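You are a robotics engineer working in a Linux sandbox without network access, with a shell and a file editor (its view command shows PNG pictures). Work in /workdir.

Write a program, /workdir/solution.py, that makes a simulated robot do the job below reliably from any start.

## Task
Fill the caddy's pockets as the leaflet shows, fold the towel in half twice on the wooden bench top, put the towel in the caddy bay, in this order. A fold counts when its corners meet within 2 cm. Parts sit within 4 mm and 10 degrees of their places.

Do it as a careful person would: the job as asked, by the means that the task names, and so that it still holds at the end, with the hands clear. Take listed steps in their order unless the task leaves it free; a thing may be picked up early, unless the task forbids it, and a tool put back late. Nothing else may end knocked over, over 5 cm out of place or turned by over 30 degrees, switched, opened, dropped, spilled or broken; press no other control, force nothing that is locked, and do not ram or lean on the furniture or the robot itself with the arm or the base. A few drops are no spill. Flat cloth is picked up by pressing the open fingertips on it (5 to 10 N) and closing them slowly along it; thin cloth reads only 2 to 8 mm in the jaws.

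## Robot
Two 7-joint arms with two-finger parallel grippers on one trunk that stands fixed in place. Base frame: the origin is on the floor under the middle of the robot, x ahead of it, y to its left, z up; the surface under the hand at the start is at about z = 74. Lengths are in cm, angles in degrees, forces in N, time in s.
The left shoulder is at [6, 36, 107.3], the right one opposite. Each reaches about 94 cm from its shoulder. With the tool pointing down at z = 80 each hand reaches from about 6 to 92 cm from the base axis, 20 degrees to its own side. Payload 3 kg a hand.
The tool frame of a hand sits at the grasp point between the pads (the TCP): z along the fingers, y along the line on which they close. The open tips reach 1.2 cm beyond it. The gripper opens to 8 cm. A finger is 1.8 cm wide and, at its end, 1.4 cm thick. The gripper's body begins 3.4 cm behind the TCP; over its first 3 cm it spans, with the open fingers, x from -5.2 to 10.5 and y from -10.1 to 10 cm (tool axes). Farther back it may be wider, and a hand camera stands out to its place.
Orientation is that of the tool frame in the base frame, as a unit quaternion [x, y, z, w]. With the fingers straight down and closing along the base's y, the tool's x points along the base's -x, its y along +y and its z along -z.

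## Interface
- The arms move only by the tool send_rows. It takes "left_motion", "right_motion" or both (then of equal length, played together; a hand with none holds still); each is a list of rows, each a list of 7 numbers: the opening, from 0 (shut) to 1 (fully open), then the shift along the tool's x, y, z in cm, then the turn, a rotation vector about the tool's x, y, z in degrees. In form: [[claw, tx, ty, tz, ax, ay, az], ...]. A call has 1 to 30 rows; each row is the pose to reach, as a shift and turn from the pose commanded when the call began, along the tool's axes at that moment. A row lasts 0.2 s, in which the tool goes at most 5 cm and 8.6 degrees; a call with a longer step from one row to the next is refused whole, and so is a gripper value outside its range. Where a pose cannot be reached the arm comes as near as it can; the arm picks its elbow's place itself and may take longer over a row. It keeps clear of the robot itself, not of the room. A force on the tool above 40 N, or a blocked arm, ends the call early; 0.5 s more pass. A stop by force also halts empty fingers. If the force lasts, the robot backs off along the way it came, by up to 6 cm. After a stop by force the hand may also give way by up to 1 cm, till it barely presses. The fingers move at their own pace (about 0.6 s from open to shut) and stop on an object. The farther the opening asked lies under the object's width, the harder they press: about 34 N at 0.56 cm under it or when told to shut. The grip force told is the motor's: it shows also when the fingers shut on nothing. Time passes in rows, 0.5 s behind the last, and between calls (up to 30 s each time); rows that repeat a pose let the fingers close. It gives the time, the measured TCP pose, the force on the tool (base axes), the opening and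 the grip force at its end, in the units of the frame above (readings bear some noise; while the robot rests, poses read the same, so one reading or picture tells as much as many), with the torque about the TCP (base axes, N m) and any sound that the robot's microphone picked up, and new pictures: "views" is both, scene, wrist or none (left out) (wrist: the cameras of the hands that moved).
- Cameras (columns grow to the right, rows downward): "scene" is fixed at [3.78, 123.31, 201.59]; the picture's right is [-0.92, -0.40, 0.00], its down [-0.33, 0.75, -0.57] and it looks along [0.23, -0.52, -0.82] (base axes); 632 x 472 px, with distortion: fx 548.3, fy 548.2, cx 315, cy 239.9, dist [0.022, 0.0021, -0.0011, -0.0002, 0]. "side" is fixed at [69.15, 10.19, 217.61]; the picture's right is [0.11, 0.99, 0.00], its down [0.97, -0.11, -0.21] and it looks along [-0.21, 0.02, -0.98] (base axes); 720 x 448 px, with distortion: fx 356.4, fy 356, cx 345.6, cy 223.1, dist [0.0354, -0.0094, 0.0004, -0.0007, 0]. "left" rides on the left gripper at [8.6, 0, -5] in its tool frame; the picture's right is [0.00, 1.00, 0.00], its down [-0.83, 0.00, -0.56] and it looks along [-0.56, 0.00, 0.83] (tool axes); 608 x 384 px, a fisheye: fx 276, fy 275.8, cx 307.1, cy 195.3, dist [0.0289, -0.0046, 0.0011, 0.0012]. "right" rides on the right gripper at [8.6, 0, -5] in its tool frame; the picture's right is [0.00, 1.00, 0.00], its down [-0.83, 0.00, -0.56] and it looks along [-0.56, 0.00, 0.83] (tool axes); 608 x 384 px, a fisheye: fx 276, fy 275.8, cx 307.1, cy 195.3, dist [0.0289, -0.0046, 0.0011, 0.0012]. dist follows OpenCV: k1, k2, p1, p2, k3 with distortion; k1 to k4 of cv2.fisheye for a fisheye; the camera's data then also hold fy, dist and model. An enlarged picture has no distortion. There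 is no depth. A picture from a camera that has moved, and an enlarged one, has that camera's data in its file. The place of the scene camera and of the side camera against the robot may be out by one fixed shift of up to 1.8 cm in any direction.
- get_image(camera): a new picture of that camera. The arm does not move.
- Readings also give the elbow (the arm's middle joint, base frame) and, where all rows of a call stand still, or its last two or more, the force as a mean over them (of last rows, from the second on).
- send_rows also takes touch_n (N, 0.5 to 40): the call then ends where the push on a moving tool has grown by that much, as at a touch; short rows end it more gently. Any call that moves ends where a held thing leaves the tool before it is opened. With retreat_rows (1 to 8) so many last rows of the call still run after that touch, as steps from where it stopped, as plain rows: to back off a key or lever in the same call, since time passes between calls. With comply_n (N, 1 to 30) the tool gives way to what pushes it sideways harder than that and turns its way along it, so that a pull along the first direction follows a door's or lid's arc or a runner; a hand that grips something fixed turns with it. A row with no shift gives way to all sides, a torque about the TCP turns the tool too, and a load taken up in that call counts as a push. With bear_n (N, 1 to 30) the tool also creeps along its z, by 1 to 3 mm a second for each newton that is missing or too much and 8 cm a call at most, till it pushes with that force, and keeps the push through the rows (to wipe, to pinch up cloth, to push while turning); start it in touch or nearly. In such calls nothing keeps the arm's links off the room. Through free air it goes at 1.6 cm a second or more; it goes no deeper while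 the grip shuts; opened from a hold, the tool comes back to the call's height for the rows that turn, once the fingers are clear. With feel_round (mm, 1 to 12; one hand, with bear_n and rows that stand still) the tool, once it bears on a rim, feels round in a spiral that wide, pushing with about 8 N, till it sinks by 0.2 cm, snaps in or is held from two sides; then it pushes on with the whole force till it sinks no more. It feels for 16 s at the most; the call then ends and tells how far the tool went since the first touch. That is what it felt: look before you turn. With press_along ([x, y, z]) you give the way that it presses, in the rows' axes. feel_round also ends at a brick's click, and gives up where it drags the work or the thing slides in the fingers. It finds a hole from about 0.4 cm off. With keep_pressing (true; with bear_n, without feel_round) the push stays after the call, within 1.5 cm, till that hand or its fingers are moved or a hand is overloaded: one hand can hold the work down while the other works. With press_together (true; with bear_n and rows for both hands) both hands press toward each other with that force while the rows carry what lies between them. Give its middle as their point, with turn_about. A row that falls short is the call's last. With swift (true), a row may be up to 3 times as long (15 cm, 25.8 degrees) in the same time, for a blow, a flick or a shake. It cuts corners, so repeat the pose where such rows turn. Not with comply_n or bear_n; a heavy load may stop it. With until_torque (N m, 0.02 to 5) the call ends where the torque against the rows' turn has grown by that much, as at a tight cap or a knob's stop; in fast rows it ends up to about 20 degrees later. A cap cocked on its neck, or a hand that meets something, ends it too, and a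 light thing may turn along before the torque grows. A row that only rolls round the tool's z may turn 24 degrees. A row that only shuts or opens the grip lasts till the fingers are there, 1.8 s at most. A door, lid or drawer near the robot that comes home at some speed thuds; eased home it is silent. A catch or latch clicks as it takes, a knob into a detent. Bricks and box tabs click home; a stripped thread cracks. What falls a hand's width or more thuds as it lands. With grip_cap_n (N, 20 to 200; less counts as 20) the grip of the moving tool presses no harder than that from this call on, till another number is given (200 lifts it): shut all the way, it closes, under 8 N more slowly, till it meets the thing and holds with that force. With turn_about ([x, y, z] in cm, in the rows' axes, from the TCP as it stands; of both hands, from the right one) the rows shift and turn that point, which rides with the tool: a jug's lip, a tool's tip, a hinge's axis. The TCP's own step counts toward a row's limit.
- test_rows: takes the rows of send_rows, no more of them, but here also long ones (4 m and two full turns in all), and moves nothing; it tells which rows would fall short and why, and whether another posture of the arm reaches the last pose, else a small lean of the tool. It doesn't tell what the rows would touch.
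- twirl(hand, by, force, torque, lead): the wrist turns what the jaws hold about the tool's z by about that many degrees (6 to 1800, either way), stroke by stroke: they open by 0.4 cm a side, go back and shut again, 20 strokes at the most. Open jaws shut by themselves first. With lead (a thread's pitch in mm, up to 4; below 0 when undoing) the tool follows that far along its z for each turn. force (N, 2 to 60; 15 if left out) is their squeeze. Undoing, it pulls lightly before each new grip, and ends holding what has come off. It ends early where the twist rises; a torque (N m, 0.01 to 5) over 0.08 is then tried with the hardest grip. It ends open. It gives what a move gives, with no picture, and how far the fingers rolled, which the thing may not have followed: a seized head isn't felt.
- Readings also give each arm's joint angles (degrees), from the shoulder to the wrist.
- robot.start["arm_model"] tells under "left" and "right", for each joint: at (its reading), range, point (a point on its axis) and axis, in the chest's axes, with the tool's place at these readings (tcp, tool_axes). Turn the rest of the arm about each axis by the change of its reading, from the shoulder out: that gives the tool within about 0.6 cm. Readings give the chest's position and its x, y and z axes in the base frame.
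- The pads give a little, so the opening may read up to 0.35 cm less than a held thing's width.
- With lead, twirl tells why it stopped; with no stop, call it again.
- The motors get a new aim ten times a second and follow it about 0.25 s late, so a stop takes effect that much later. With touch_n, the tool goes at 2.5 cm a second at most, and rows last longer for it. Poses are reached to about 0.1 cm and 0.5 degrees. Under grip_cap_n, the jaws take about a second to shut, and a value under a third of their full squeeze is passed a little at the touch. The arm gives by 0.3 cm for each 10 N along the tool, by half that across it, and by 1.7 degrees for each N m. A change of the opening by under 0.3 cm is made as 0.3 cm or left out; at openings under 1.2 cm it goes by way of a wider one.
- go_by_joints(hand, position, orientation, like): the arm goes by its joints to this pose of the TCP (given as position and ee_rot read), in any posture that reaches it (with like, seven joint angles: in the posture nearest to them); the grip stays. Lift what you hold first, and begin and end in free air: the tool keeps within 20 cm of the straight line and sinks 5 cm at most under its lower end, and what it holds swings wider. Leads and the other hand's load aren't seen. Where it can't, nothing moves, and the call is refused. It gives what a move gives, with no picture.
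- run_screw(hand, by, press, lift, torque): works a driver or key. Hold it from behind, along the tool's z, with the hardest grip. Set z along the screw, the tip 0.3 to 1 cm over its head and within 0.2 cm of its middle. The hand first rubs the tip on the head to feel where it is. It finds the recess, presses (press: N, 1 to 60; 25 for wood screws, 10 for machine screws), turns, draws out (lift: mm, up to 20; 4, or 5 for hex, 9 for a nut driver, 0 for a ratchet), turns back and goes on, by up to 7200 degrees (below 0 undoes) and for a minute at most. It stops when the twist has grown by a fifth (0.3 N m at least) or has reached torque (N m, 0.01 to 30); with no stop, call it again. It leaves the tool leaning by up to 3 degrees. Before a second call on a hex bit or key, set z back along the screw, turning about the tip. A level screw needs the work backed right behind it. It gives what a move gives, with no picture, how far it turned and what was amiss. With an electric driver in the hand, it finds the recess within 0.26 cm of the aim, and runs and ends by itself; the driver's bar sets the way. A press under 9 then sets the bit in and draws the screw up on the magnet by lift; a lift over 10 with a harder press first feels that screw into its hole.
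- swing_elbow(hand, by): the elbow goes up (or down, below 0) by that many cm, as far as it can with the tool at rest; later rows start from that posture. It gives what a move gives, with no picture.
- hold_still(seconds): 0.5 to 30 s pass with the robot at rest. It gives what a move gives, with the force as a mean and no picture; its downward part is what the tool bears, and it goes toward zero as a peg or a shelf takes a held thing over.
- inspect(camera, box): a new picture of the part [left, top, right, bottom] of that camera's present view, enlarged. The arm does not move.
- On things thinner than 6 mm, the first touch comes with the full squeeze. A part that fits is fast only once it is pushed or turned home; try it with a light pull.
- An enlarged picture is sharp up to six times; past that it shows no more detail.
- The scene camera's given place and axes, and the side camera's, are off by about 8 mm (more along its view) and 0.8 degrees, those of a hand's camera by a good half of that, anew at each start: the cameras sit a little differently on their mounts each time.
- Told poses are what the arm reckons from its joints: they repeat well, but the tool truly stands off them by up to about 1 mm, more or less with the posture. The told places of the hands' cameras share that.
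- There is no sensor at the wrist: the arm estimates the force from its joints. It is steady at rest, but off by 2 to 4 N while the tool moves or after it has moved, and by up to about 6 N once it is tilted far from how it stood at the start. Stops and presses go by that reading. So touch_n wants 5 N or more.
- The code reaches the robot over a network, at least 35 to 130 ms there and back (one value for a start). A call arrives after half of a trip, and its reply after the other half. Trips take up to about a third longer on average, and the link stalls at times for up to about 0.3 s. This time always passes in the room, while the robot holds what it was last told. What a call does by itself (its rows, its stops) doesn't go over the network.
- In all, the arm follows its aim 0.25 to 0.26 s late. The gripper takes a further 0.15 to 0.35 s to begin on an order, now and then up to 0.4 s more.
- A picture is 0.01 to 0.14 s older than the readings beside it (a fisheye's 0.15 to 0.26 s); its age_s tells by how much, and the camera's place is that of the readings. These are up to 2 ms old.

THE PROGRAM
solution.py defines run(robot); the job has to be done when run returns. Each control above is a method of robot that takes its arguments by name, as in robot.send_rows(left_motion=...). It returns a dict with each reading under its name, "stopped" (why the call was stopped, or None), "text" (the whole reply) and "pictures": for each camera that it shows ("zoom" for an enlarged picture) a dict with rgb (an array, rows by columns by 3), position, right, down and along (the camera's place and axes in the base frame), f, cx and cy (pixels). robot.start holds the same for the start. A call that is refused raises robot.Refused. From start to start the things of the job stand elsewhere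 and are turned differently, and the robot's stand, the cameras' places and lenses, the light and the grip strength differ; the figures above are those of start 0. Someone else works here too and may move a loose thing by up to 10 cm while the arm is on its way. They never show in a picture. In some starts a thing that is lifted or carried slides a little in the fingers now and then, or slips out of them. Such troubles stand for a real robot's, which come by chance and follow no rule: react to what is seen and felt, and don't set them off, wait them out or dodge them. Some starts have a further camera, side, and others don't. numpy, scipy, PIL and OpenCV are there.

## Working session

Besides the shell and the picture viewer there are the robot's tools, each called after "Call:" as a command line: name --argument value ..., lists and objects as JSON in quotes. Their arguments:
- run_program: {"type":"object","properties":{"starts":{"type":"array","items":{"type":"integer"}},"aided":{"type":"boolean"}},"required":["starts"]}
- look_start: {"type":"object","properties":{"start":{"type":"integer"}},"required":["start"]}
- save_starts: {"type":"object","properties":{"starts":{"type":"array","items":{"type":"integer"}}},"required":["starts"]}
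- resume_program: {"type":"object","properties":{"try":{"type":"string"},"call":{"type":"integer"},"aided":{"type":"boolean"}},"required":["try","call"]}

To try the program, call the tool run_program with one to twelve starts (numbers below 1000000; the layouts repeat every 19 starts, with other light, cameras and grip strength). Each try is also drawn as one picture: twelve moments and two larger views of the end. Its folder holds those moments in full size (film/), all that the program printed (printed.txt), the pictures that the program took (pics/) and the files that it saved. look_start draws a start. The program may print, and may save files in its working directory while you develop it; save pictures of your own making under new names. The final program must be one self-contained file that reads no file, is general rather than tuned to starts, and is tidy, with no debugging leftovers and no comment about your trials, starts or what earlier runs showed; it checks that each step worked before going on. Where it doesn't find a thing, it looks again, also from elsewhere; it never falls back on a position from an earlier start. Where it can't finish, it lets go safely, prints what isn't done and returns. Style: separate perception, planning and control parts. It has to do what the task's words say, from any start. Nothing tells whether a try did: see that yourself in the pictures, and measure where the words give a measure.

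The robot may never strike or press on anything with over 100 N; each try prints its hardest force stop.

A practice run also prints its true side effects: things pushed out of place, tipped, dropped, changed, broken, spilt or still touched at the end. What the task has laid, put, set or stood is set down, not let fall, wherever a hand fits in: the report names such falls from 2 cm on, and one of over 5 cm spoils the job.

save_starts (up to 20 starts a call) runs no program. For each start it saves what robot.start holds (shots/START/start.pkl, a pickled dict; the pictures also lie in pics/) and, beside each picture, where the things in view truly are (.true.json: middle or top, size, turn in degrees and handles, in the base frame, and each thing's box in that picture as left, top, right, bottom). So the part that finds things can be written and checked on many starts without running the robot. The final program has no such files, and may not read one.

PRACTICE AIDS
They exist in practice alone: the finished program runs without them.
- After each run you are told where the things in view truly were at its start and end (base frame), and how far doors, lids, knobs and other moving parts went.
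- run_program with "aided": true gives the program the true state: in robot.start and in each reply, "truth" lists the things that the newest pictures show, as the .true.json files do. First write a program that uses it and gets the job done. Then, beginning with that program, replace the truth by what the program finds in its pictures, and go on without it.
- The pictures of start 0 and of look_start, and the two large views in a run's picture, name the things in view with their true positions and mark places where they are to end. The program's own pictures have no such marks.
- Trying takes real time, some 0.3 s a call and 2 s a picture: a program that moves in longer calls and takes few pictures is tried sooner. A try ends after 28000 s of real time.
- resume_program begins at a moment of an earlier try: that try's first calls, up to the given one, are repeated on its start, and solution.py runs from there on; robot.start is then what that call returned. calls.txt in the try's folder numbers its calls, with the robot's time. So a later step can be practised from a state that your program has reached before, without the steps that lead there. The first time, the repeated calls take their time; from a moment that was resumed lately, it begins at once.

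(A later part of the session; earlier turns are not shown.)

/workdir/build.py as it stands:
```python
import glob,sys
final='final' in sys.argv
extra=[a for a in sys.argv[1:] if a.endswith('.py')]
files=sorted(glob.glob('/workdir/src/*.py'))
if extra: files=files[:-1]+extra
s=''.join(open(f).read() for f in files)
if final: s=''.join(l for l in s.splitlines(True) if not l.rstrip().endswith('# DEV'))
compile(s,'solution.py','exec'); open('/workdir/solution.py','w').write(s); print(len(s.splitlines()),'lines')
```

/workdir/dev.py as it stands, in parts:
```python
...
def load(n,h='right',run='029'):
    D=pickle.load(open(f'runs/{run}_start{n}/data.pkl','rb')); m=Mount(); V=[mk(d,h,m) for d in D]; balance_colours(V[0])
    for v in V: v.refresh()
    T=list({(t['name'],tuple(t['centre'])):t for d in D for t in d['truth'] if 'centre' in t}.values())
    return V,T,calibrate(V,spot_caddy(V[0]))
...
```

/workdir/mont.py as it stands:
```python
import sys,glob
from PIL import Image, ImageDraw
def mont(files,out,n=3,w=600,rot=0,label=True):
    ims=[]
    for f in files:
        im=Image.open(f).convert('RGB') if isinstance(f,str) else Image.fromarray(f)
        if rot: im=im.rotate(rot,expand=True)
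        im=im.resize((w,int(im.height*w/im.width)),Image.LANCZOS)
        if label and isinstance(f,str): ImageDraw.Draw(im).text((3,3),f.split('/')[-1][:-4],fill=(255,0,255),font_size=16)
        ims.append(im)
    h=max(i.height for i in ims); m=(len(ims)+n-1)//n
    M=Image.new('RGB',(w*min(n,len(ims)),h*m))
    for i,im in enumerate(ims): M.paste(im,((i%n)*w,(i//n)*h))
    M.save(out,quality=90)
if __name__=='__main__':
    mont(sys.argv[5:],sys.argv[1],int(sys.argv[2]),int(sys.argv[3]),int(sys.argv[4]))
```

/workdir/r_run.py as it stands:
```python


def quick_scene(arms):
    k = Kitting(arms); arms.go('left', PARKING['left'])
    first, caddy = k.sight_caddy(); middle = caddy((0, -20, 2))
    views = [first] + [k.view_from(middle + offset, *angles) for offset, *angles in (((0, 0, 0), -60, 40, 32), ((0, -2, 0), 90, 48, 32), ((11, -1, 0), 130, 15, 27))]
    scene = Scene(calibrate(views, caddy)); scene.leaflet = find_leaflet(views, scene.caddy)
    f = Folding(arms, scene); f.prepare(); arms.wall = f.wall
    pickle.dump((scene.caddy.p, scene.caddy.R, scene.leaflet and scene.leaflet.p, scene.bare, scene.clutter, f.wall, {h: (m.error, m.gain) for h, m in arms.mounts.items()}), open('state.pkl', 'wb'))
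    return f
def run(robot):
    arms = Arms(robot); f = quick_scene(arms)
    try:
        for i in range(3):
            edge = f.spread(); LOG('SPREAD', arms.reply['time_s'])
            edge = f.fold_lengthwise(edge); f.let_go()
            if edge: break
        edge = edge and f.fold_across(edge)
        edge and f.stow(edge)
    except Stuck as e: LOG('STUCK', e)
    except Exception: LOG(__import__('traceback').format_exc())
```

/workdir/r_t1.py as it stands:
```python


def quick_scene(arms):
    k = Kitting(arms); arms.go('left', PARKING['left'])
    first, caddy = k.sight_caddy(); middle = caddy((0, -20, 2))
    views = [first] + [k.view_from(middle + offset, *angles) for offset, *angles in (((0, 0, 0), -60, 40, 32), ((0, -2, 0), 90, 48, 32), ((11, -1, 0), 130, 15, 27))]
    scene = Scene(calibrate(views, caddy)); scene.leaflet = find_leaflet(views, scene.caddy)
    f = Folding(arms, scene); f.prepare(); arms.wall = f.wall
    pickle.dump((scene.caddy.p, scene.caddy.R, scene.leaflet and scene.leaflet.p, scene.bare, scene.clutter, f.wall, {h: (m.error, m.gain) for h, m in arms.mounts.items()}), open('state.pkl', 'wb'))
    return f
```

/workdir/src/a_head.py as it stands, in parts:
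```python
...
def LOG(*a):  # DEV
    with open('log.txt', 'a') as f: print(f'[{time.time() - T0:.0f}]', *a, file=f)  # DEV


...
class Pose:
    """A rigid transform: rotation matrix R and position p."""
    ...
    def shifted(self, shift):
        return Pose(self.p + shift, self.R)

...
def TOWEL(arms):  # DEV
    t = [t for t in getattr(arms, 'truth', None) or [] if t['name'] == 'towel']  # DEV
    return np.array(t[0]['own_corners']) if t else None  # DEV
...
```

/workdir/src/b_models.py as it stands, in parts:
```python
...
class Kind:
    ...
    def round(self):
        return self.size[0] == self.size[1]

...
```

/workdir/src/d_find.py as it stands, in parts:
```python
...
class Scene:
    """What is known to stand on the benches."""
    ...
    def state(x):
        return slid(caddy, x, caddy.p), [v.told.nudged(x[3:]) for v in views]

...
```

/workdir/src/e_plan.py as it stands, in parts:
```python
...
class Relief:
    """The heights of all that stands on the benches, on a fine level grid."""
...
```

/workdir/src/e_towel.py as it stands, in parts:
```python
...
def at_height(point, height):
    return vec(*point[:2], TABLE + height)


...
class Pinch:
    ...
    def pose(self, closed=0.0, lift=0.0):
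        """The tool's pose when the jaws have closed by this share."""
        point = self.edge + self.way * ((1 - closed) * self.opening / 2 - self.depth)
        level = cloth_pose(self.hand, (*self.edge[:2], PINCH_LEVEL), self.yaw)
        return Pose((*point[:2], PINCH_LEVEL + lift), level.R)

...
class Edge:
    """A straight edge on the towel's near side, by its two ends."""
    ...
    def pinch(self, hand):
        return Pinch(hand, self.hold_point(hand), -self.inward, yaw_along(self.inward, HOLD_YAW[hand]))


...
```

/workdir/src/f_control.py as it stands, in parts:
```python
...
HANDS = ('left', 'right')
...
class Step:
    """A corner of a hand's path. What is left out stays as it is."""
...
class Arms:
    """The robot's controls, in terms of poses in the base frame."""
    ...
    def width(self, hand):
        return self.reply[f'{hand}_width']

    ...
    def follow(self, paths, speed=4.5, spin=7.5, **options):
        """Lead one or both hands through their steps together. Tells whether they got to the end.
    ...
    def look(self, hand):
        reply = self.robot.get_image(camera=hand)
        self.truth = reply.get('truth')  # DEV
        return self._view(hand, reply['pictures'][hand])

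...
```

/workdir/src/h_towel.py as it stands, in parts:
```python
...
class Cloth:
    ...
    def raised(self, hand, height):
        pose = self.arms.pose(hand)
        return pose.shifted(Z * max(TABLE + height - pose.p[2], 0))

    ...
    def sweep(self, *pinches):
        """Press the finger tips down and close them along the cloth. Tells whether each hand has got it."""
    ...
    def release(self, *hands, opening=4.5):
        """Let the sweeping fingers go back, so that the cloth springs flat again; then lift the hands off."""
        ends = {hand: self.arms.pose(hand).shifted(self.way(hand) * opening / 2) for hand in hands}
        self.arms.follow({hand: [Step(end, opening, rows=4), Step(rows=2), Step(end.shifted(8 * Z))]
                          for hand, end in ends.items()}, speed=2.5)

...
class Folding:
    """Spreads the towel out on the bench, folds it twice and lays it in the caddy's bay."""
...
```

Call:
run_program --starts '[0,4,9,14]' --aided true

```text
start 0: the program ran to its end; ended at 520 s after 245 calls; force stops 0; side effects: none; picture: runs/035_start0/film.png
truly, at the start (base frame, cm): spare servo middle [42.7, -13.2, 77.2], turned -90.0 degrees; grease pot middle [53.1, -10.1, 77.6], turned -118.0 degrees; fuse case middle [38.1, -13.2, 77.3], turned -90.0 degrees; spare motor middle [47.7, -13.2, 78.5], turned -90.0 degrees; purple cell middle [62.9, -11.0, 78.6], turned -90.0 degrees; purple cell middle [62.9, -15.4, 78.6], turned -90.0 degrees; battery pack middle [54.4, -23.1, 75.0], turned -175.0 degrees; towel middle [50.5, 39.5, 76.1], its own corners [[55.9, 37.6, 74.1], [53.2, 50.4, 75.6], [51.2, 48.2, 74.1], [39.9, 30.4, 74.1]], 25% lying open; wooden bench top top [67.5, 37.0, 74.0], turned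 90.0 degrees; caddy bay top [50.5, 13.0, 74.6], turned -90.0 degrees; processor module middle [57.1, -52.8, 76.4], turned -90.0 degrees; cube relay middle [62.7, -57.3, 76.9], turned -90.0 degrees; cube relay middle [62.7, -51.1, 76.9], turned -90.0 degrees; module board middle [65.5, -57.3, 75.0], turned -90.0 degrees; driver module middle [68.3, -57.3, 76.6], turned -90.0 degrees; driver module middle [68.3, -51.3, 76.6], turned -90.0 degrees
truly, at the end (base frame, cm): spare servo middle [42.7, -13.2, 77.2], turned -90.0 degrees; grease pot middle [53.1, -10.1, 77.6], turned -118.0 degrees; fuse case middle [38.1, -13.2, 77.3], turned -90.0 degrees; spare motor middle [47.7, -13.2, 78.5], turned -90.0 degrees; purple cell middle [62.9, -11.0, 78.6], turned -90.0 degrees; purple cell middle [62.9, -15.4, 78.6], turned -90.0 degrees; battery pack middle [54.4, -23.1, 75.0], turned -175.0 degrees; towel middle [49.1, 47.1, 75.4], its own corners [[56.7, 41.0, 74.9], [37.3, 28.7, 75.2], [54.4, 52.4, 74.1], [60.1, 62.7, 74.9]], 43% lying open; wooden bench top top [67.5, 37.0, 74.0], turned 90.0 degrees; caddy bay top [50.5, 13.0, 74.6], turned -90.0 degrees; pit caddy middle [50.5, 9.0, 75.5], turned -90.0 degrees; spares board middle [50.5, -13.2, 75.2], turned -90.0 degrees; pit kit leaflet middle [80.0, 23.4, 87.3], turned -94.0 degrees

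start 4: the program ran to its end; ended at 780 s after 428 calls; force stops 1, the hardest at 40 N; side effects: none; picture: runs/035_start4/film.png
truly, at the start (base frame, cm): spare servo middle [42.7, -13.2, 77.2], turned -90.0 degrees; grease pot middle [53.5, -16.1, 77.6], turned -141.0 degrees; fuse case middle [36.0, -17.2, 77.3], turned 131.0 degrees; spare motor middle [47.7, -13.2, 78.5], turned -90.0 degrees; purple cell middle [47.2, -21.6, 75.0], turned -176.0 degrees; purple cell middle [69.8, -12.9, 75.1], turned -91.0 degrees; battery pack middle [58.9, -16.4, 78.7], turned 81.0 degrees; towel middle [50.9, 35.7, 75.7], its own corners [[56.0, 35.6, 74.1], [56.3, 45.3, 77.2], [48.7, 45.8, 74.1], [41.6, 23.5, 74.1]], 30% lying open; wooden bench top top [67.5, 37.0, 74.0], turned 90.0 degrees; caddy bay top [50.5, 13.0, 74.6], turned -90.0 degrees; spares board middle [50.5, -13.2, 75.2], turned -90.0 degrees; pit caddy middle [50.5, 9.0, 75.5], turned -90.0 degrees; pit kit leaflet middle [80.3, 20.9, 87.3], turned -99.0 degrees
truly, at the end (base frame, cm): spare servo middle [42.7, -13.2, 77.2], turned -90.0 degrees; grease pot middle [53.5, -16.1, 77.6], turned -141.0 degrees; fuse case middle [36.0, -17.2, 77.3], turned 131.0 degrees; spare motor middle [47.7, -13.2, 78.5], turned -90.0 degrees; purple cell middle [47.2, -21.6, 75.0], turned -176.0 degrees; purple cell middle [69.8, -12.9, 75.1], turned -91.0 degrees; battery pack middle [58.9, -16.4, 78.7], turned 81.0 degrees; towel middle [49.2, 46.8, 75.3], its own corners [[57.0, 43.1, 74.4], [36.0, 29.0, 74.7], [50.0, 48.4, 74.1], [59.9, 61.9, 74.1]], 42% lying open; wooden bench top top [67.5, 37.0, 74.0], turned 90.0 degrees; caddy bay top [50.5, 13.0, 74.6], turned -90.0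 degrees; pit caddy middle [50.5, 9.0, 75.5], turned -90.0 degrees; spares board middle [50.5, -13.2, 75.2], turned -90.0 degrees; pit kit leaflet middle [80.3, 20.9, 87.3], turned -99.0 degrees

start 9: the program ran to its end; ended at 613 s after 306 calls; force stops 0; side effects: none; picture: runs/035_start9/film.png
truly, at the start (base frame, cm): spare servo middle [42.7, -3.2, 77.2], turned -90.0 degrees; grease pot middle [53.1, -3.2, 77.6], turned -90.0 degrees; fuse case middle [38.1, -3.2, 77.3], turned -90.0 degrees; spare motor middle [47.7, -3.2, 78.5], turned -90.0 degrees; purple cell middle [54.4, 3.9, 77.5], turned 73.0 degrees; purple cell middle [49.1, -11.2, 75.0], turned -1.0 degrees; battery pack middle [68.1, -12.8, 75.0], turned -156.0 degrees; towel middle [52.2, 48.5, 76.1], its own corners [[57.4, 46.6, 74.1], [57.3, 59.9, 77.2], [48.6, 55.7, 74.1], [42.9, 38.4, 74.1]], 27% lying open; wooden bench top top [67.5, 47.0, 74.0], turned 90.0 degrees; caddy bay top [50.5, 23.0, 74.6], turned -90.0 degrees; spares board middle [50.5, -3.2, 75.2], turned -90.0 degrees; pit caddy middle [50.5, 19.0, 75.5], turned -90.0 degrees; pit kit leaflet middle [79.4, 30.6, 87.3], turned -93.0 degrees
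truly, at the end (base frame, cm): spare servo middle [42.7, -3.2, 77.2], turned -90.0 degrees; grease pot middle [53.1, -3.2, 77.6], turned -90.0 degrees; fuse case middle [38.1, -3.2, 77.3], turned -90.0 degrees; spare motor middle [47.7, -3.2, 78.5], turned -90.0 degrees; purple cell middle [54.4, 3.9, 77.5], turned 73.0 degrees; purple cell middle [49.1, -11.2, 75.0], turned -1.0 degrees; battery pack middle [68.1, -12.8, 75.0], turned -156.0 degrees; towel middle [50.5, 55.1, 74.4], its own corners [[44.4, 73.2, 75.2], [46.6, 74.3, 74.1], [39.8, 37.8, 74.8], [48.3, 35.6, 75.4]], 55% lying open; wooden bench top top [67.5, 47.0, 74.0], turned 90.0 degrees; caddy bay top [50.5, 23.0, 74.6], turned -90.0 degrees; folded team t-shirt middle [48.9, 87.7, 77.1], turned -89.0 degrees; folded team t-shirt middle [49.8, 88.2, 75.0], turned -91.0 degrees; team t-shirt middle [78.5, 70.8, 76.6], its own corners (two of the hem, then the upper outer ends) [[84.0, 73.1, 74.6], [81.4, 68.5, 74.2], [77.6, 74.2, 74.1], [78.6, 56.2, 74.7]], the middle of its top edge [74.5, 67.0, 74.2], 20% lying open; spares board middle [50.5, -3.2, 75.2], turned -90.0 degrees; pit caddy middle [50.5, 19.0, 75.5], turned -90.0 degrees

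start 14: the program ran to its end; ended at 243 s after 128 calls; force stops 0; side effects: none; picture: runs/035_start14/film.png
truly, at the start (base frame, cm): spare servo middle [42.7, -23.8, 77.2], turned -91.0 degrees; grease pot middle [53.1, -23.9, 77.6], turned -91.0 degrees; fuse case middle [36.7, -25.1, 77.3], turned -69.0 degrees; spare motor middle [47.7, -23.9, 78.5], turned -91.0 degrees; purple cell middle [62.9, -21.8, 78.6], turned -91.0 degrees; purple cell middle [50.7, -16.5, 77.2], turned -118.0 degrees; battery pack middle [58.0, -24.0, 78.7], turned -91.0 degrees; towel middle [57.0, 34.0, 75.8], its own corners [[62.0, 33.4, 74.1], [65.2, 42.5, 77.4], [55.6, 47.2, 74.1], [43.9, 26.7, 74.1]], 31% lying open; wooden bench top top [67.5, 27.0, 74.0], turned 90.0 degrees; caddy bay top [50.5, 3.0, 74.6], turned -90.0 degrees; pit kit leaflet middle [84.4, 12.9, 87.3], turned -86.0 degrees; spares board middle [50.5, -23.9, 75.2], turned -91.0 degrees; pit caddy middle [50.5, -0.9, 75.5], turned -90.0 degrees; team t-shirt middle [78.5, 50.8, 76.6], its own corners (two of the hem, then the upper outer ends) [[84.0, 53.1, 74.6], [81.4, 48.5, 74.2], [77.6, 54.2, 74.1], [78.6, 36.2, 74.7]], the middle of its top edge [74.5, 47.0, 74.2], 20% lying open
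truly, at the end (base frame, cm): spare servo middle [42.7, -23.8, 77.2], turned -91.0 degrees; grease pot middle [53.1, -23.9, 77.6], turned -91.0 degrees; fuse case middle [36.7, -25.1, 77.3], turned -69.0 degrees; spare motor middle [47.7, -23.9, 78.5], turned -91.0 degrees; purple cell middle [62.9, -21.8, 78.6], turned -91.0 degrees; purple cell middle [50.7, -16.5, 77.2], turned -118.0 degrees; battery pack middle [58.0, -24.0, 78.7], turned -91.0 degrees; towel middle [49.1, 32.3, 74.8], its own corners [[51.4, 47.6, 74.1], [45.7, 54.1, 74.1], [37.8, 15.8, 74.1], [51.7, 14.2, 74.8]], 52% lying open; wooden bench top top [67.5, 27.0, 74.0], turned 90.0 degrees; caddy bay top [50.5, 3.0, 74.6], turned -90.0 degrees; folded team t-shirt middle [48.9, 67.7, 77.1], turned -89.0 degrees; folded team t-shirt middle [49.8, 68.2, 75.0], turned -91.0 degrees; spares board middle [50.5, -23.9, 75.2], turned -91.0 degrees; team t-shirt middle [78.5, 50.8, 76.6], its own corners (two of the hem, then the upper outer ends) [[84.0, 53.1, 74.6], [81.4, 48.5, 74.2], [77.6, 54.2, 74.1], [78.6, 36.2, 74.7]], the middle of its top edge [74.5, 47.0, 74.2], 20% lying open; pit caddy middle [50.5, -0.9, 75.5], turned -90.0 degrees
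```

```bash
cd /workdir; cat > lg.py <<'E'
import sys,re
run=sys.argv[1]; mode=sys.argv[2]
for s in sys.argv[3:]:
    print('==',s)
    for l in open(f'runs/{run}_start{s}/log.txt'):
        l=re.sub(r'^\[\d+\] ','',l.rstrip()).replace('np.float64','').replace(', ',',')
        if l.startswith('#'):
            if mode=='a': print(l[:260])
            else: print(l.split()[0],end=' ')
        elif mode=='m' and not re.match(r'@|SPREAD|STUCK|Trace|  |no |REF',l): continue
        elif l.startswith('sweep'): print(re.sub(r'-> \[.*?\] ','',l))
        else: print(l[:230])
E
python lg.py 035 b 14 9 0 | cut -c1-300
```

```text
== 14
prepared <[50.4  -0.91 74.  ] yaw 0.3 z [0. 0. 1.]> [ 0.4  -0.29 -0.11 -0.    0.    0.  ] leaflet <[ 74.5 -14.   74. ] yaw 0.0 z [0. 0. 1.]> wall 13.382119510756919
#0 pair inf None None
#1 sweep left [44.03 26.79] yaw -64 w0.24
#2 pair 3.3 (38.2,19.9 a81 s5/4) (54.4,51.7 a69 s4/4)
#3 sweep right [37.99 19.45] yaw 150 w0.24
#4 sweep left [54.09 51.95] yaw -162 w0.59
   93.8 stopped in row 4 (left hand): the held thing left the tool;  l [55.07 48.82 85.67] F[ 1.4 -0.1 -0.9] w0.0 r [39.69 22.25 85.47] F[ 1.4  0.3 -0.3] w0.24 [[28.09,71.8],[23.56,60.36]]
#5 pair 1.6 (36.2,20.2 a90 s19/5) (66.4,40.7 a99 s6/7)
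#6 sweep right [36.11 21.13] yaw 112 w0.24
#7 sweep left [65.61 39.67] yaw -116 w0.17
stretched [(32.2,-0.5),(33.5,0.4),(34.8,1.2),(36.1,2.7)] 7 [ 3.2  0.9 -1.1] 0.17 0.28
#8 #9 #10 choice [((55.9,47.7 a110 s33/6),1.9,36.7),((49.4,52.8 a146 s3/5),5.6,41.2),((44.9,54.2 a88 s6/39),1.8,43.0)]
#11 sweep left [44.62 53.91] yaw -135 w0.0
#12 SPREAD 174.7
#13 #14 sweep left [45.51 52.97] yaw -104 w0.0 right [36.4  17.69] yaw 76 w0.32
#15 SPREAD 199.9
#16 #17 sweep left [45.61 52.76] yaw -104 w0.0 right [37.06 17.92] yaw 76 w0.53
#18 SPREAD 225.3
#19 #20 sweep left [45.65 52.65] yaw -103 w0.0 right [37.72 17.9 ] yaw 77 w0.32
== 9
prepared <[50.39 19.01 74.  ] yaw 0.4 z [0. 0. 1.]> [ 0.05 -0.13  0.27  0.01 -0.    0.01] leaflet <[69.  12.5 74. ] yaw 0.0 z [0. 0. 1.]> wall 33.302503689127754
#0 pair inf None None
#1 sweep left [54.18 39.32] yaw -136 w0.84
   56.0 stopped in row 4 (left hand): the held thing left the tool;  l [51.88 41.72 86.23] F[1.4 0.7 0.2] w0.0 [[20.77,104.88]]
#2 pair inf None None
#3 sweep left [62.43 45.97] yaw -130 w0.25
   SHORT [[3.57,0.3]] [<[36.58 41.49 84.92] yaw -99.7 z [-0.   -0.01 -1.  ]>] time_s: 108.8 | left_position: [36.57,41.49,81.35] | left_ee_rot: [-0.647,0.763,-0.003,-0.001] | left_wrist_force: [0.2,0.9,0.3] | left_moment: [-0.16,0
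#4 pair inf None None
#5 sweep left [54.16 70.42] yaw 16 w0.23
#6 pair inf None None
#7 sweep left [66.39 67.93] yaw -22 w0.25
   SHORT [[3.63,0.23]] [<[36.21 41.71 84.85] yaw -100.0 z [-0. -0. -1.]>] time_s: 173.6 | left_position: [36.14,41.78,81.22] | left_ee_rot: [-0.643,0.766,0.0,-0.001] | left_wrist_force: [-0.5,1.5,0.2] | left_moment: [-0.02,-0.05,-
#8 pair 2.5 (35.5,38.3 a92 s4/11) (66.3,65.6 a100 s4/7)
#9 sweep right [35.36 39.55] yaw 98 w0.25
#10 sweep left [66.26 64.86] yaw -94 w0.23
stretched [(39.8,-0.1),(41.1,0.5),(42.4,1.9),(43.7,3.3)] 9 [-1.2  0.1 -1.1] 0.23 0.25
#11 choice [((60.1,61.2 a93 s11/6),1.6,34.2),((55.3,64.5 a104 s5/2),2.6,35.9)]
#12 sweep left [59.96 60.94] yaw -85 w0.23
stretched [(32.9,-0.3),(34.2,0.3),(35.5,1.5),(36.8,2.3)] 9 [-0.4 -0.5 -1. ] 0.23 0.25
#13 #14 #15 choice [((56.3,66.7 a132 s33/8),3.4,35.9),((47.1,71.9 a87 s7/13),0.8,40.4)]
#16 sweep left [46.35 71.67] yaw -139 w0.25
stretched [(35.4,0.5),(36.7,0.6),(38.0,1.2),(39.3,2.0)] 7 [-0.1 -0.5 -1.1] 0.23 0.25
#17 #18 #19 choice [((57.0,72.5 a65 s12/5),2.0,41.8),((38.7,60.8 a117 s5/6),3.9,32.7)]
#20 sweep left [57.37 71.56] yaw -55 w0.42
#21 pair inf None None
#22 sweep left [35.83 48.66] yaw -87 w0.19
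#23 pair inf None None
#24 sweep left [38.62 39.67] yaw -24 w0.19
#25 pair inf None None
#26 sweep left [51.96 68.36] yaw -135 w0.25
#27 pair inf None None
#28 sweep left [67.81 61.61] yaw -88 w0.78
   413.0 stopped in row 4 (left hand): the held thing left the tool;  l [64.47 61.48 86.18] F[-1.1 -0.1  0.1] w0.0 [[35.57,168.14]]
#29 pair inf None None
#30 sweep left [37.15 39.3 ] yaw -34 w0.38
#31 pair 1.3 (37.1,37.8 a85 s3/28) (58.2,71.3 a94 s13/18)
#32 sweep right [39.64 39.  ] yaw 36 w0.25
#33 sweep left [58.23 70.79] yaw 4 w0.0
#34 pair 2.7 (35.5,37.5 a73 s4/30) (58.1,70.0 a101 s10/18)
#35 sweep right [35.08 38.66] yaw 108 w0.23
#36 sweep left [58.21 70.19] yaw 3 w0.21
stretched [(32.2,0.4),(33.5,0.4),(34.8,0.5),(36.1,2.3)] 4 [-1.6  0.5 -0.4] 0.19 0.19
#37 #38 #39 choice [((53.0,74.1 a94 s29/16),1.5,42.3),((36.0,71.5 a113 s7/6),3.2,43.0)]
#40 sweep left [53.51 73.85] yaw -51 w0.73
stretched [(35.2,-0.6),(36.5,-0.5),(37.8,-0.3),(39.1,3.2)] 5 [-1.2 -0.1 -1.6] 0.19 0.19
#41 #42 #43 choice [((54.5,74.0 a104 s38/13),2.3,42.6),((40.1,74.1 a113 s6/3),4.0,43.8)]
#44 sweep left [55.12 73.98] yaw -42 w0.27
stretched [(34.0,0.4),(35.3,0.6),(36.6,1.5),(37.9,6.0)] 4 [-0.2 -0.1 -0.3] 0.27 0.19
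#45 #46 #47 choice [((57.9,73.8 a105 s40/8),2.4,42.7),((44.0,72.2 a123 s2/6),4.0,41.3)]
#48 sweep left [58.23 73.55] yaw -54 w0.25
STUCK the towel could not be spread out
== 0
prepared <[50.51  9.02 74.  ] yaw -0.1 z [0. 0. 1.]> [ 0.32 -0.46 -0.06 -0.01  0.   -0.  ] leaflet <[73.5 -5.5 74. ] yaw 0.0 z [0. 0. 1.]> wall 23.239673419864225
#0 pair inf None None
#1 sweep left [40.23 31.36] yaw -58 w0.25
#2 pair 1.1 (40.0,29.3 a89 s4/5) (71.6,49.8 a93 s8/9)
#3 sweep right [39.02 30.02] yaw 173 w0.27
#4 sweep left [71.59 49.88] yaw -88 w0.24
stretched [(31.5,-0.5),(32.8,0.5),(34.1,4.6)] 3 [ 0.1  1.9 -2.3] 0.24 0.25
#5 choice [((55.9,55.2 a82 s8/3),1.9,34.8)]
#6 sweep left [56.32 56.34] yaw -28 w0.83
   144.1 stopped in row 1 (left hand): the held thing left the tool;  l [ 38.98  66.65 108.05] F[-0.4 -0.2  1.4] w0.0 [[0.15,0.42]]
   SHORT [[1.43,0.22]] [<[ 47.43  41.76 120.  ] yaw -90.0 z [ 0.    0.64 -0.77]>] time_s: 149.5 | left_position: [38.01,73.24,102.0] | left_ee_rot: [0.708,0.706,-0.001,0.0] | left_wrist_force: [0.9,-0.8,-0.1] | left_moment: [0.07,
#7 pair inf None None
#8 sweep left [38.28 48.77] yaw -158 w0.35
#9 pair 1.6 (36.8,28.6 a93 s6/8) (61.2,55.8 a97 s4/11)
#10 sweep right [36.42 28.5 ] yaw 125 w0.24
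#11 sweep left [61.03 55.75] yaw -40 w0.2
stretched [(32.5,0.1),(33.8,0.7),(35.1,1.6),(36.4,2.7)] 7 [ 0.9  1.2 -1.1] 0.2 0.24
#12 #13 #14 choice []
#15 pair inf None None
#16 sweep left [53.63 51.49] yaw -2 w0.25
#17 pair inf None None
#18 sweep left [62.81 33.51] yaw -123 w0.2
#19 pair inf None None
#20 sweep left [58.72 63.4 ] yaw -32 w0.2
#21 pair 1.3 (47.1,26.5 a88 s8/34) (61.6,58.0 a93 s34/11)
#22 sweep right [47.54 26.64] yaw 37 w0.41
#23 sweep left [61.28 58.01] yaw -68 w0.25
stretched [(29.9,-0.1),(31.2,-0.1),(32.5,0.3),(33.8,3.6)] 5 [ 1.9 -1.3 -0.4] 0.25 0.2
#24 choice [((62.2,55.3 a111 s4/4),2.9,36.1),((37.5,64.7 a88 s24/21),1.5,46.0)]
#25 sweep left [37.62 64.46] yaw -138 w0.0
#26 pair inf None None
#27 sweep left [38.28 64.12] yaw -139 w0.0
#28 pair inf None None
#29 sweep left [38.32 64.11] yaw -139 w0.0
#30 pair inf None None
#31 sweep left [38.36 64.02] yaw -139 w0.0
#32 pair inf None None
#33 sweep left [33.56 28.65] yaw -65 w0.27
STUCK the towel could not be spread out
```

```bash
cd /workdir; python mont.py v/m.png 6 266 0 $(ls runs/035_start0/o*.png | head -36)
```

```text
(no output)
```

View /workdir/v/m.png

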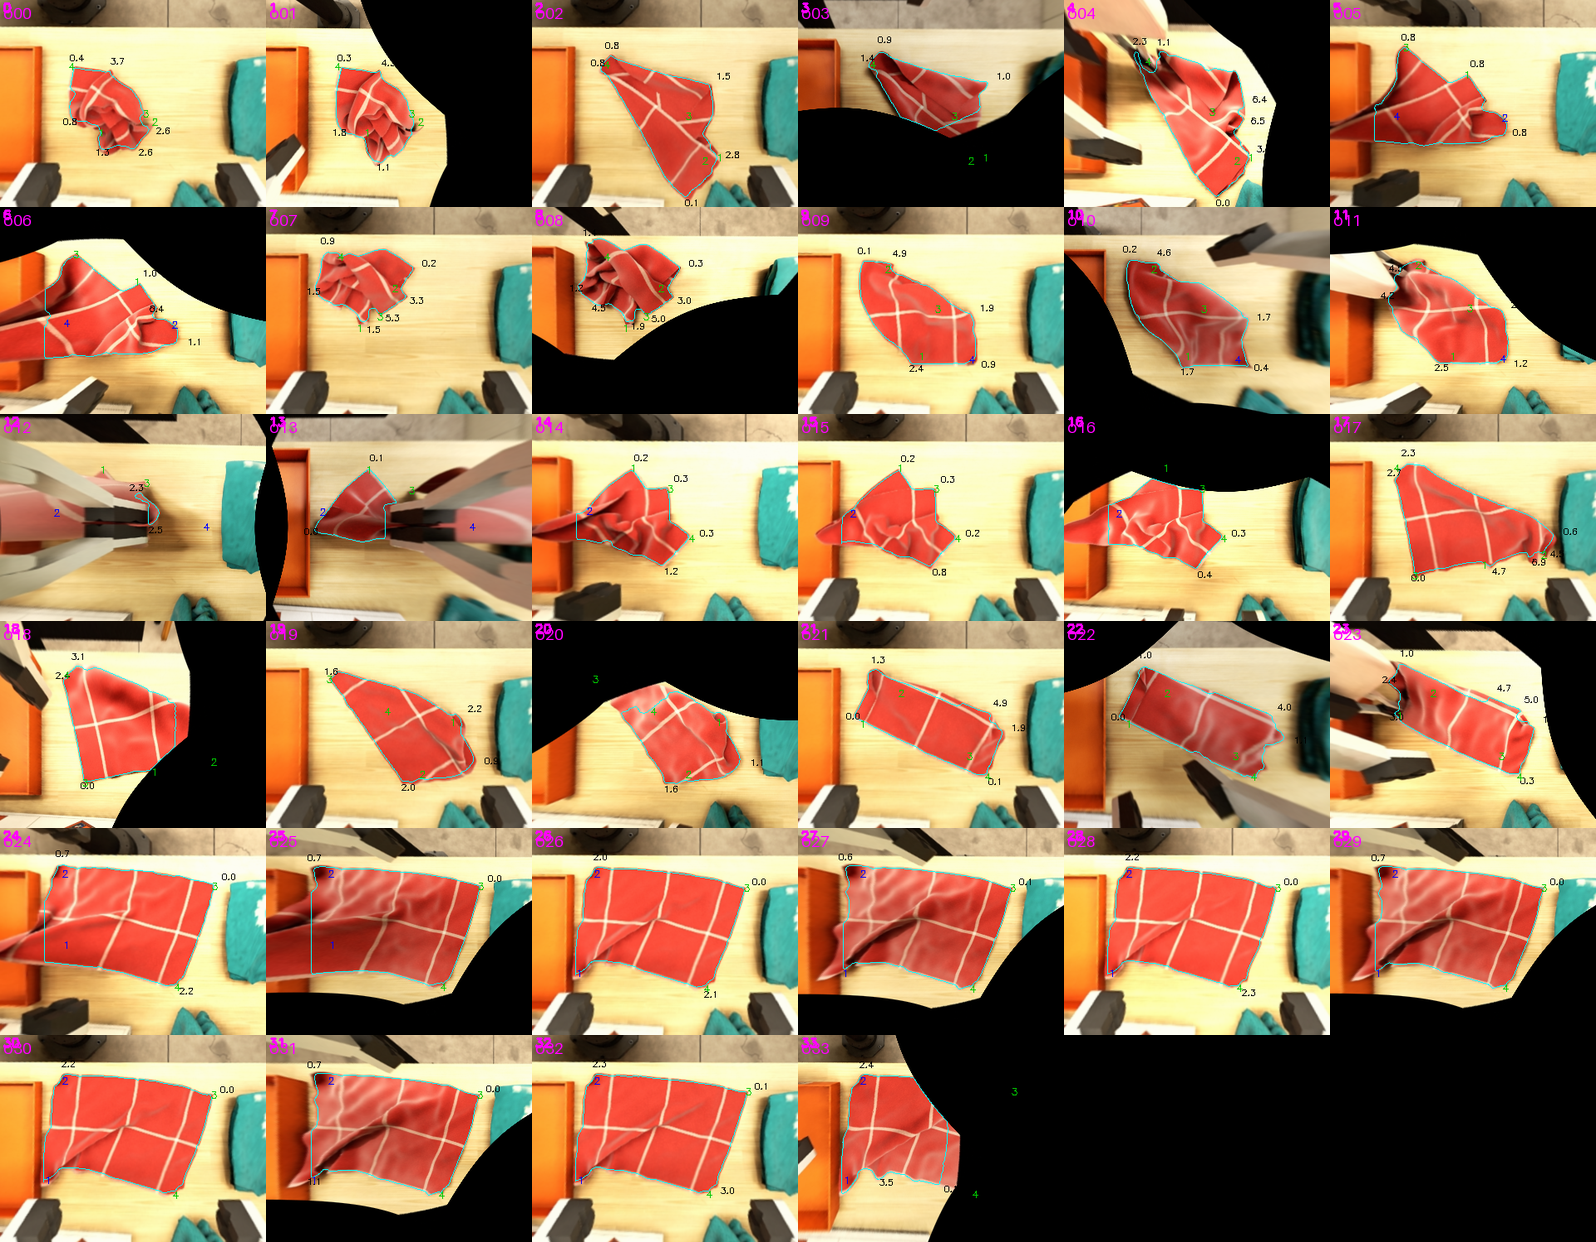

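```bash
cd /workdir; cat >> r_t1.py <<'E'
def restore(arms, run):
    p, R, leaf, bare, clutter, wall, mounts = pickle.load(open(f'/workdir/runs/{run}/state.pkl', 'rb'))
    scene = Scene(Pose(p, R), leaflet=None if leaf is None else Pose(leaf), bare=bare, clutter=clutter)
    for h, (e, g) in mounts.items(): arms.mounts[h].error, arms.mounts[h].gain = e, g
    f = Folding(arms, scene); f.wall = arms.wall = wall; f.relief = Relief(scene, clutter_height=3.5)
    return f
E
cat > r_t3.py <<'E'
def run(robot):
    arms = Arms(robot); f = restore(arms, '035_start14'); cloth = f.cloth
    rng = np.random.default_rng(1)
    V = [(d, m) for d in (3.3, 4.2, 5.0, 5.9) for m in (1.0, -0.9)]
    trials = [V[i] for _ in range(3) for i in rng.permutation(len(V))]
    arms.follow({h: [Step(cloth.raised(h, 12), 4)] for h in HANDS})
    arms.look('left'); C = TOWEL(arms)
    for n, (d, m) in enumerate(trials):
        e = Edge(at_height(C[1], .15), at_height(C[2], .15)); P = [replace(e.pinch(h), depth=d, margin=m) for h in HANDS]
        arms.follow({p.hand: [Step(p.pose(lift=7), p.opening)] for p in P})
        cloth.sweep(*P); w0 = [arms.width(h) for h in HANDS]
        if n < 8: arms.look('left')
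        arms.follow({h: [Step(arms.pose(h).shifted(4 * Z + .5 * e.inward))] for h in HANDS}, speed=2); w1 = [arms.width(h) for h in HANDS]
        arms.look('left'); D = TOWEL(arms); rel = [D[i] - arms.pose(h).p for i, h in zip((1, 2), HANDS)]
        arms.follow({p.hand: [Step(p.pose(closed=1, lift=.7))] for p in P}, speed=2)
        cloth.release(*HANDS, opening=d + 1.2)
        arms.look('left'); E = TOWEL(arms)
        F = np.array([e.inward, e.along, Z])
        LOG('T', d, m, *[f'| {h[0]} z0 {C[i][2]} w {w0[k]} {w1[k]} rel {(F @ rel[k]).round(1)} moved {(F @ (E[i] - C[i])).round(1)}' for k, (i, h) in enumerate(zip((1, 2), HANDS))], round(np.linalg.norm(E[1] - E[2]), 1))
        C = E
E
cat r_t1.py r_t3.py > r_run.py; python build.py r_run.py; tail -3 runs/035_start14/calls.txt | cut -c1-150; grep -n "send_rows" runs/035_start14/calls.txt | sed -n 60,70p | cut -c1-110; grep "^\[[0-9]*\] #12" runs/035_start14/log.txt | cut -c1-200
```

```text
2209 lines
126 236.7 s send_rows
127 239.3 s send_rows
128 243.2 s send_rows
84:84 153.5 s send_rows
85:85 154.6 s send_rows
86:86 157.9 s send_rows
87:87 160.4 s send_rows
88:88 163.0 s send_rows
89:89 166.1 s send_rows
90:90 171.3 s send_rows
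92:92 174.7 s send_rows
94:94 176.6 s send_rows
95:95 180.1 s send_rows
98:98 182.2 s send_rows
[434] #12 174.7 [[51.1, 47.0, 74.1], [45.8, 54.3, 74.1], [35.7, 16.5, 74.1], [52.0, 13.4, 75.3]] area 548 [(36.1,17.0 a89 s38/11), (56.4,47.6 a111 s25/5), (51.3,52.1 a156 s2/5), (46.0,54.1 a88 s6/38)]
```

Call:
resume_program --try "035_start14" --call 93 --aided true

```text
start 14: the program ran to its end; ended at 456 s after 222 calls; force stops 0; side effects: none; picture: runs/036_start14/film.png
truly, at the start (base frame, cm): spare servo middle [42.7, -23.8, 77.2], turned -91.0 degrees; grease pot middle [53.1, -23.9, 77.6], turned -91.0 degrees; fuse case middle [36.7, -25.1, 77.3], turned -69.0 degrees; spare motor middle [47.7, -23.9, 78.5], turned -91.0 degrees; purple cell middle [62.9, -21.8, 78.6], turned -91.0 degrees; purple cell middle [50.7, -16.5, 77.2], turned -118.0 degrees; battery pack middle [58.0, -24.0, 78.7], turned -91.0 degrees; towel middle [57.0, 34.0, 75.8], its own corners [[62.0, 33.4, 74.1], [65.2, 42.5, 77.4], [55.6, 47.2, 74.1], [43.9, 26.7, 74.1]], 31% lying open; wooden bench top top [67.5, 27.0, 74.0], turned 90.0 degrees; caddy bay top [50.5, 3.0, 74.6], turned -90.0 degrees; pit kit leaflet middle [84.4, 12.9, 87.3], turned -86.0 degrees; spares board middle [50.5, -23.9, 75.2], turned -91.0 degrees; pit caddy middle [50.5, -0.9, 75.5], turned -90.0 degrees; team t-shirt middle [78.5, 50.8, 76.6], its own corners (two of the hem, then the upper outer ends) [[84.0, 53.1, 74.6], [81.4, 48.5, 74.2], [77.6, 54.2, 74.1], [78.6, 36.2, 74.7]], the middle of its top edge [74.5, 47.0, 74.2], 20% lying open
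truly, at the end (base frame, cm): spare servo middle [42.7, -23.8, 77.2], turned -91.0 degrees; grease pot middle [53.1, -23.9, 77.6], turned -91.0 degrees; fuse case middle [36.7, -25.1, 77.3], turned -69.0 degrees; spare motor middle [47.7, -23.9, 78.5], turned -91.0 degrees; purple cell middle [62.9, -21.8, 78.6], turned -91.0 degrees; purple cell middle [50.7, -16.5, 77.2], turned -117.0 degrees; battery pack middle [58.0, -24.0, 78.7], turned -91.0 degrees; towel middle [59.8, 36.8, 74.9], its own corners [[56.6, 53.0, 74.1], [53.3, 50.5, 74.1], [63.9, 21.4, 74.1], [66.1, 20.3, 74.1]], 42% lying open; wooden bench top top [67.5, 27.0, 74.0], turned 90.0 degrees; caddy bay top [50.4, 3.0, 74.6], turned -90.0 degrees; folded team t-shirt middle [48.9, 67.7, 77.1], turned -89.0 degrees; folded team t-shirt middle [49.8, 68.2, 75.0], turned -91.0 degrees; pit kit leaflet middle [84.4, 12.9, 87.3], turned -86.0 degrees; team t-shirt middle [78.5, 50.8, 76.6], its own corners (two of the hem, then the upper outer ends) [[84.0, 53.1, 74.6], [81.4, 48.5, 74.2], [77.6, 54.2, 74.1], [78.6, 36.2, 74.7]], the middle of its top edge [74.5, 47.0, 74.2], 20% lying open; pit caddy middle [50.4, -0.9, 75.5], turned -90.0 degrees
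```

```bash
cd /workdir; grep "\] T \|stopped\|SHORT" runs/036_start14/log.txt | cut -c1-200; python mont.py v/m.png 4 400 0 $(ls runs/036_start14/pics/*left.png | tail -n +1 | awk -F/ '{n=substr($4,1,3)+0; if (n>94) print}' | head -12)
```

```text
[393] T 5.0 -0.9 | l z0 74.1 w 0.17 0.17 rel [-6.7  0.2 -5. ] moved [-1.3 -1.4  0. ] | r z0 74.1 w 0.24 0.21 rel [-0.6 -1.2 -2.5] moved [ 1.7 -0.2  0.4] 38.0
[433] T 3.3 1.0 | l z0 74.1 w 0.0 0.0 rel [-4.7  0.2 -5.2] moved [-1.1 -0.9  0. ] | r z0 74.5 w 0.45 0.24 rel [ 0.  -0.9 -1. ] moved [ 1.  -0.4  1. ] 37.6
[465] T 3.3 -0.9 | l z0 74.1 w 0.0 0.0 rel [-4.2  1.1 -5.3] moved [-0.4 -0.2  0. ] | r z0 75.5 w 0.17 0.0 rel [-3.5 -1.1 -3.7] moved [-0.3  0.1 -0.4] 37.4
[501] T 5.0 1.0 | l z0 74.1 w 0.0 0.0 rel [-5.8  0.4 -5.1] moved [-0.5 -0.9  0. ] | r z0 75.1 w 1.01 0.28 rel [-0.1 -1.1 -0.1] moved [ 1.  -0.5  0.3] 37.1
[532] T 4.2 1.0 | l z0 74.1 w 0.0 0.0 rel [-5.4  0.7 -5.2] moved [-0.8 -0.6  0. ] | r z0 75.4 w 0.35 0.32 rel [-0.  -1.5 -1. ] moved [ 1.5 -0.5 -0.6] 37.0
[577] T 5.9 1.0 | l z0 74.1 w 0.28 0.24 rel [-5.1  0.6 -5.1] moved [-1.3 -0.2  0. ] | r z0 74.8 w 0.38 0.38 rel [-0.1 -1.4 -0.6] moved [ 1.7 -0.1 -0.1] 37.0
[610] T 4.2 -0.9 | l z0 74.1 w 0.0 0.0 rel [-4.8  1.3 -5.1] moved [-0.7 -0.1  0. ] | r z0 74.7 w 0.24 0.24 rel [-1.8 -1.2 -4.2] moved [-2.3  0.3  0.3] 36.6
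[648] T 5.9 -0.9 | l z0 74.1 w 0.45 0.24 rel [-5.6  1.5 -5.2] moved [-0.1  0.4  0. ] | r z0 75.0 w 0.32 0.28 rel [-0.1 -1.2 -2.5] moved [ 3.2 -0.6 -0.9] 37.8
[679] T 3.3 -0.9 | l z0 74.1 w 0.0 0.0 rel [-4.   1.  -5.2] moved [-0.2 -0.2  0. ] | r z0 74.1 w 0.0 0.0 rel [-2.1 -1.2 -5. ] moved [1.  0.1 0. ] 37.5
[714] T 5.9 1.0 | l z0 74.1 w 0.42 0.38 rel [-0.   0.4 -1.1] moved [ 2.2 -0.1  0. ] | r z0 74.1 w 0.32 0.28 rel [-0.3 -0.5 -2.8] moved [5.2 0.3 0. ] 37.2
[750] T 5.9 -0.9 | l z0 74.1 w 0.45 0.42 rel [-1.7 -0.3 -4.9] moved [ 2.5 -1.2  0. ] | r z0 74.1 w 0.66 0.63 rel [-5.2 -0.8 -4.9] moved [-1.   1.1  0. ] 35.1
[789] T 4.2 1.0 | l z0 74.1 w 0.38 0.38 rel [ 0.5  1.6 -2.5] moved [ 1.  -0.5  0. ] | r z0 74.1 w 0.45 0.45 rel [ 0.  -0.7 -1.5] moved [4.1 1.  0. ] 33.7
[827] T 4.2 -0.9 | l z0 74.1 w 0.32 0.32 rel [-0.9  1.1 -3.7] moved [ 0.8 -0.5  0. ] | r z0 74.1 w 0.63 0.38 rel [-4.1  0.9 -4.6] moved [-0.4  1.7  0.1] 31.5
[868] T 5.0 1.0 | l z0 74.1 w 0.35 0.35 rel [ 0.5  1.5 -2.2] moved [ 2.3 -0.5  0. ] | r z0 74.2 w 0.32 0.32 rel [-0.3 -1.8 -4.8] moved [ 0.6 -1.4  0. ] 32.5
[905] T 5.0 -0.9 | l z0 74.1 w 0.38 0.38 rel [ 0.1  2.  -4. ] moved [ 1.6 -0.1  0. ] | r z0 74.2 w 0.56 0.53 rel [-2.8 -1.5 -4.3] moved [ 1.6 -0.5  0.1] 32.9
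[942] T 3.3 1.0 | l z0 74.1 w 0.42 0.42 rel [-0.1  1.5 -2.4] moved [1.  0.5 0. ] | r z0 74.3 w 0.63 0.56 rel [-0.7 -1.  -4.4] moved [ 1.3 -0.1 -0.2] 33.6
[971] T 3.3 -0.9 | l z0 74.1 w 0.32 0.32 rel [-3.5  0.5 -5. ] moved [-0.3 -1.2  0. ] | r z0 74.1 w 0.0 0.0 rel [-1.5 -0.3 -5. ] moved [1.6 1.  0. ] 31.4
[1002] T 4.2 -0.9 | l z0 74.1 w 0.35 0.35 rel [-2.8  1.2 -2. ] moved [0.7 0.2 0. ] | r z0 74.1 w 0.0 0.0 rel [-1.4 -0.9 -5. ] moved [2.5 0.3 0. ] 31.3
[1036] T 3.3 1.0 | l z0 74.1 w 0.45 0.45 rel [ 0.   1.6 -2.2] moved [0.4 0.5 0. ] | r z0 74.1 w 0.66 0.59 rel [-0.5 -0.8 -4.4] moved [1.6 0.  0. ] 31.8
[1059]    SHORT [[1.61, 0.41], [2.5, 0.26]] [<[56.64 50.51 76.15] yaw 105.9 z [ 0. -0. -1.]>, <[64.68 22.22 76.15] yaw -74.1 z [-0.05  0.18 -0.98]>] time_s: 414.6 | left_position: [56.37, 50.43, 77.74
[1066] T 5.0 -0.9 | l z0 74.1 w 2.34 0.32 rel [-1.4 -0.  -5. ] moved [ 0.5 -0.3  0. ] | r z0 74.1 w 2.38 0.0 rel [-3.1 -0.8 -5. ] moved [1.1 0.4 0. ] 31.1
[1093]    SHORT [[1.54, 0.37], [2.96, 0.27]] [<[57.23 50.5  76.15] yaw 106.8 z [ 0. -0. -1.]>, <[65.54 22.99 76.15] yaw -73.2 z [-0.09  0.3  -0.95]>] time_s: 427.0 | left_position: [56.86, 50.37, 77.6
[1098] T 5.0 1.0 | l z0 74.1 w 2.52 0.42 rel [ 0.1  1.  -3.2] moved [ 1.5 -0.1  0. ] | r z0 74.1 w 2.59 0.0 rel [-0.9 -1.  -5.1] moved [3.1 0.1 0. ] 30.9
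[1101]    SHORT [[0.11, 0.26], [2.82, 0.28]] [<[56.31 50.19 76.85] yaw 109.7 z [ 0. -0. -1.]>, <[65.9  23.35 76.85] yaw -70.3 z [-0.22  0.61 -0.77]>] time_s: 432.3 | left_position: [56.27, 50.25, 76.9
[1105]    SHORT [[4.47, 0.12], [7.84, 0.16]] [<[59.56 51.36 76.15] yaw 109.7 z [ 0. -0. -1.]>, <[69.15 24.52 76.15] yaw -70.3 z [-0.22  0.61 -0.77]>] time_s: 434.3 | left_position: [57.31, 50.51, 79.9
[1110] T 5.9 1.0 | l z0 74.1 w 6.75 6.75 rel [-2.9  1.2 -6.8] moved [0. 0. 0.] | r z0 74.1 w 6.86 6.86 rel [-2.8 -1.1 -9.5] moved [0. 0. 0.] 30.9
[1111]    SHORT [[0.08, 0.17], [1.16, 0.41]] [<[57.21 50.51 82.45] yaw 109.7 z [ 0. -0. -1.]>, <[66.8  23.67 82.45] yaw -70.3 z [-0.22  0.61 -0.77]>] time_s: 438.2 | left_position: [57.23, 50.59, 82.4
[1112]    SHORT [[5.55, 0.12], [6.5, 0.47]] [<[57.21 50.51 76.85] yaw 109.7 z [ 0. -0. -1.]>, <[66.8  23.67 76.85] yaw -70.3 z [-0.22  0.61 -0.77]>] time_s: 439.0 | left_position: [57.19, 50.5, 82.4] 
[1116]    SHORT [[8.76, 0.12], [11.42, 0.61]] [<[59.56 51.36 76.15] yaw 109.7 z [ 0. -0. -1.]>, <[69.15 24.52 76.15] yaw -70.3 z [-0.22  0.61 -0.77]>] time_s: 441.1 | left_position: [57.98, 50.84, 84.
[1119] T 5.9 -0.9 | l z0 74.1 w 4.93 4.93 rel [ -3.8   1.2 -12.3] moved [0. 0. 0.] | r z0 74.1 w 4.97 4.97 rel [ -3.3  -1.1 -13.3] moved [0. 0. 0.] 30.9
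[1141]    SHORT [[2.32, 0.36], [3.7, 0.33]] [<[57.96 50.78 76.15] yaw 109.7 z [ 0. -0. -1.]>, <[67.55 23.94 76.15] yaw -70.3 z [-0.22  0.61 -0.77]>] time_s: 453.3 | left_position: [56.84, 50.35, 78.13
[1147] T 4.2 1.0 | l z0 74.1 w 4.23 0.24 rel [-2.3  1.5 -5. ] moved [-0.3  0.1  0. ] | r z0 74.1 w 4.44 0.0 rel [-2.  -1.2 -5.5] moved [-0.1  0.   0. ] 31.0
```

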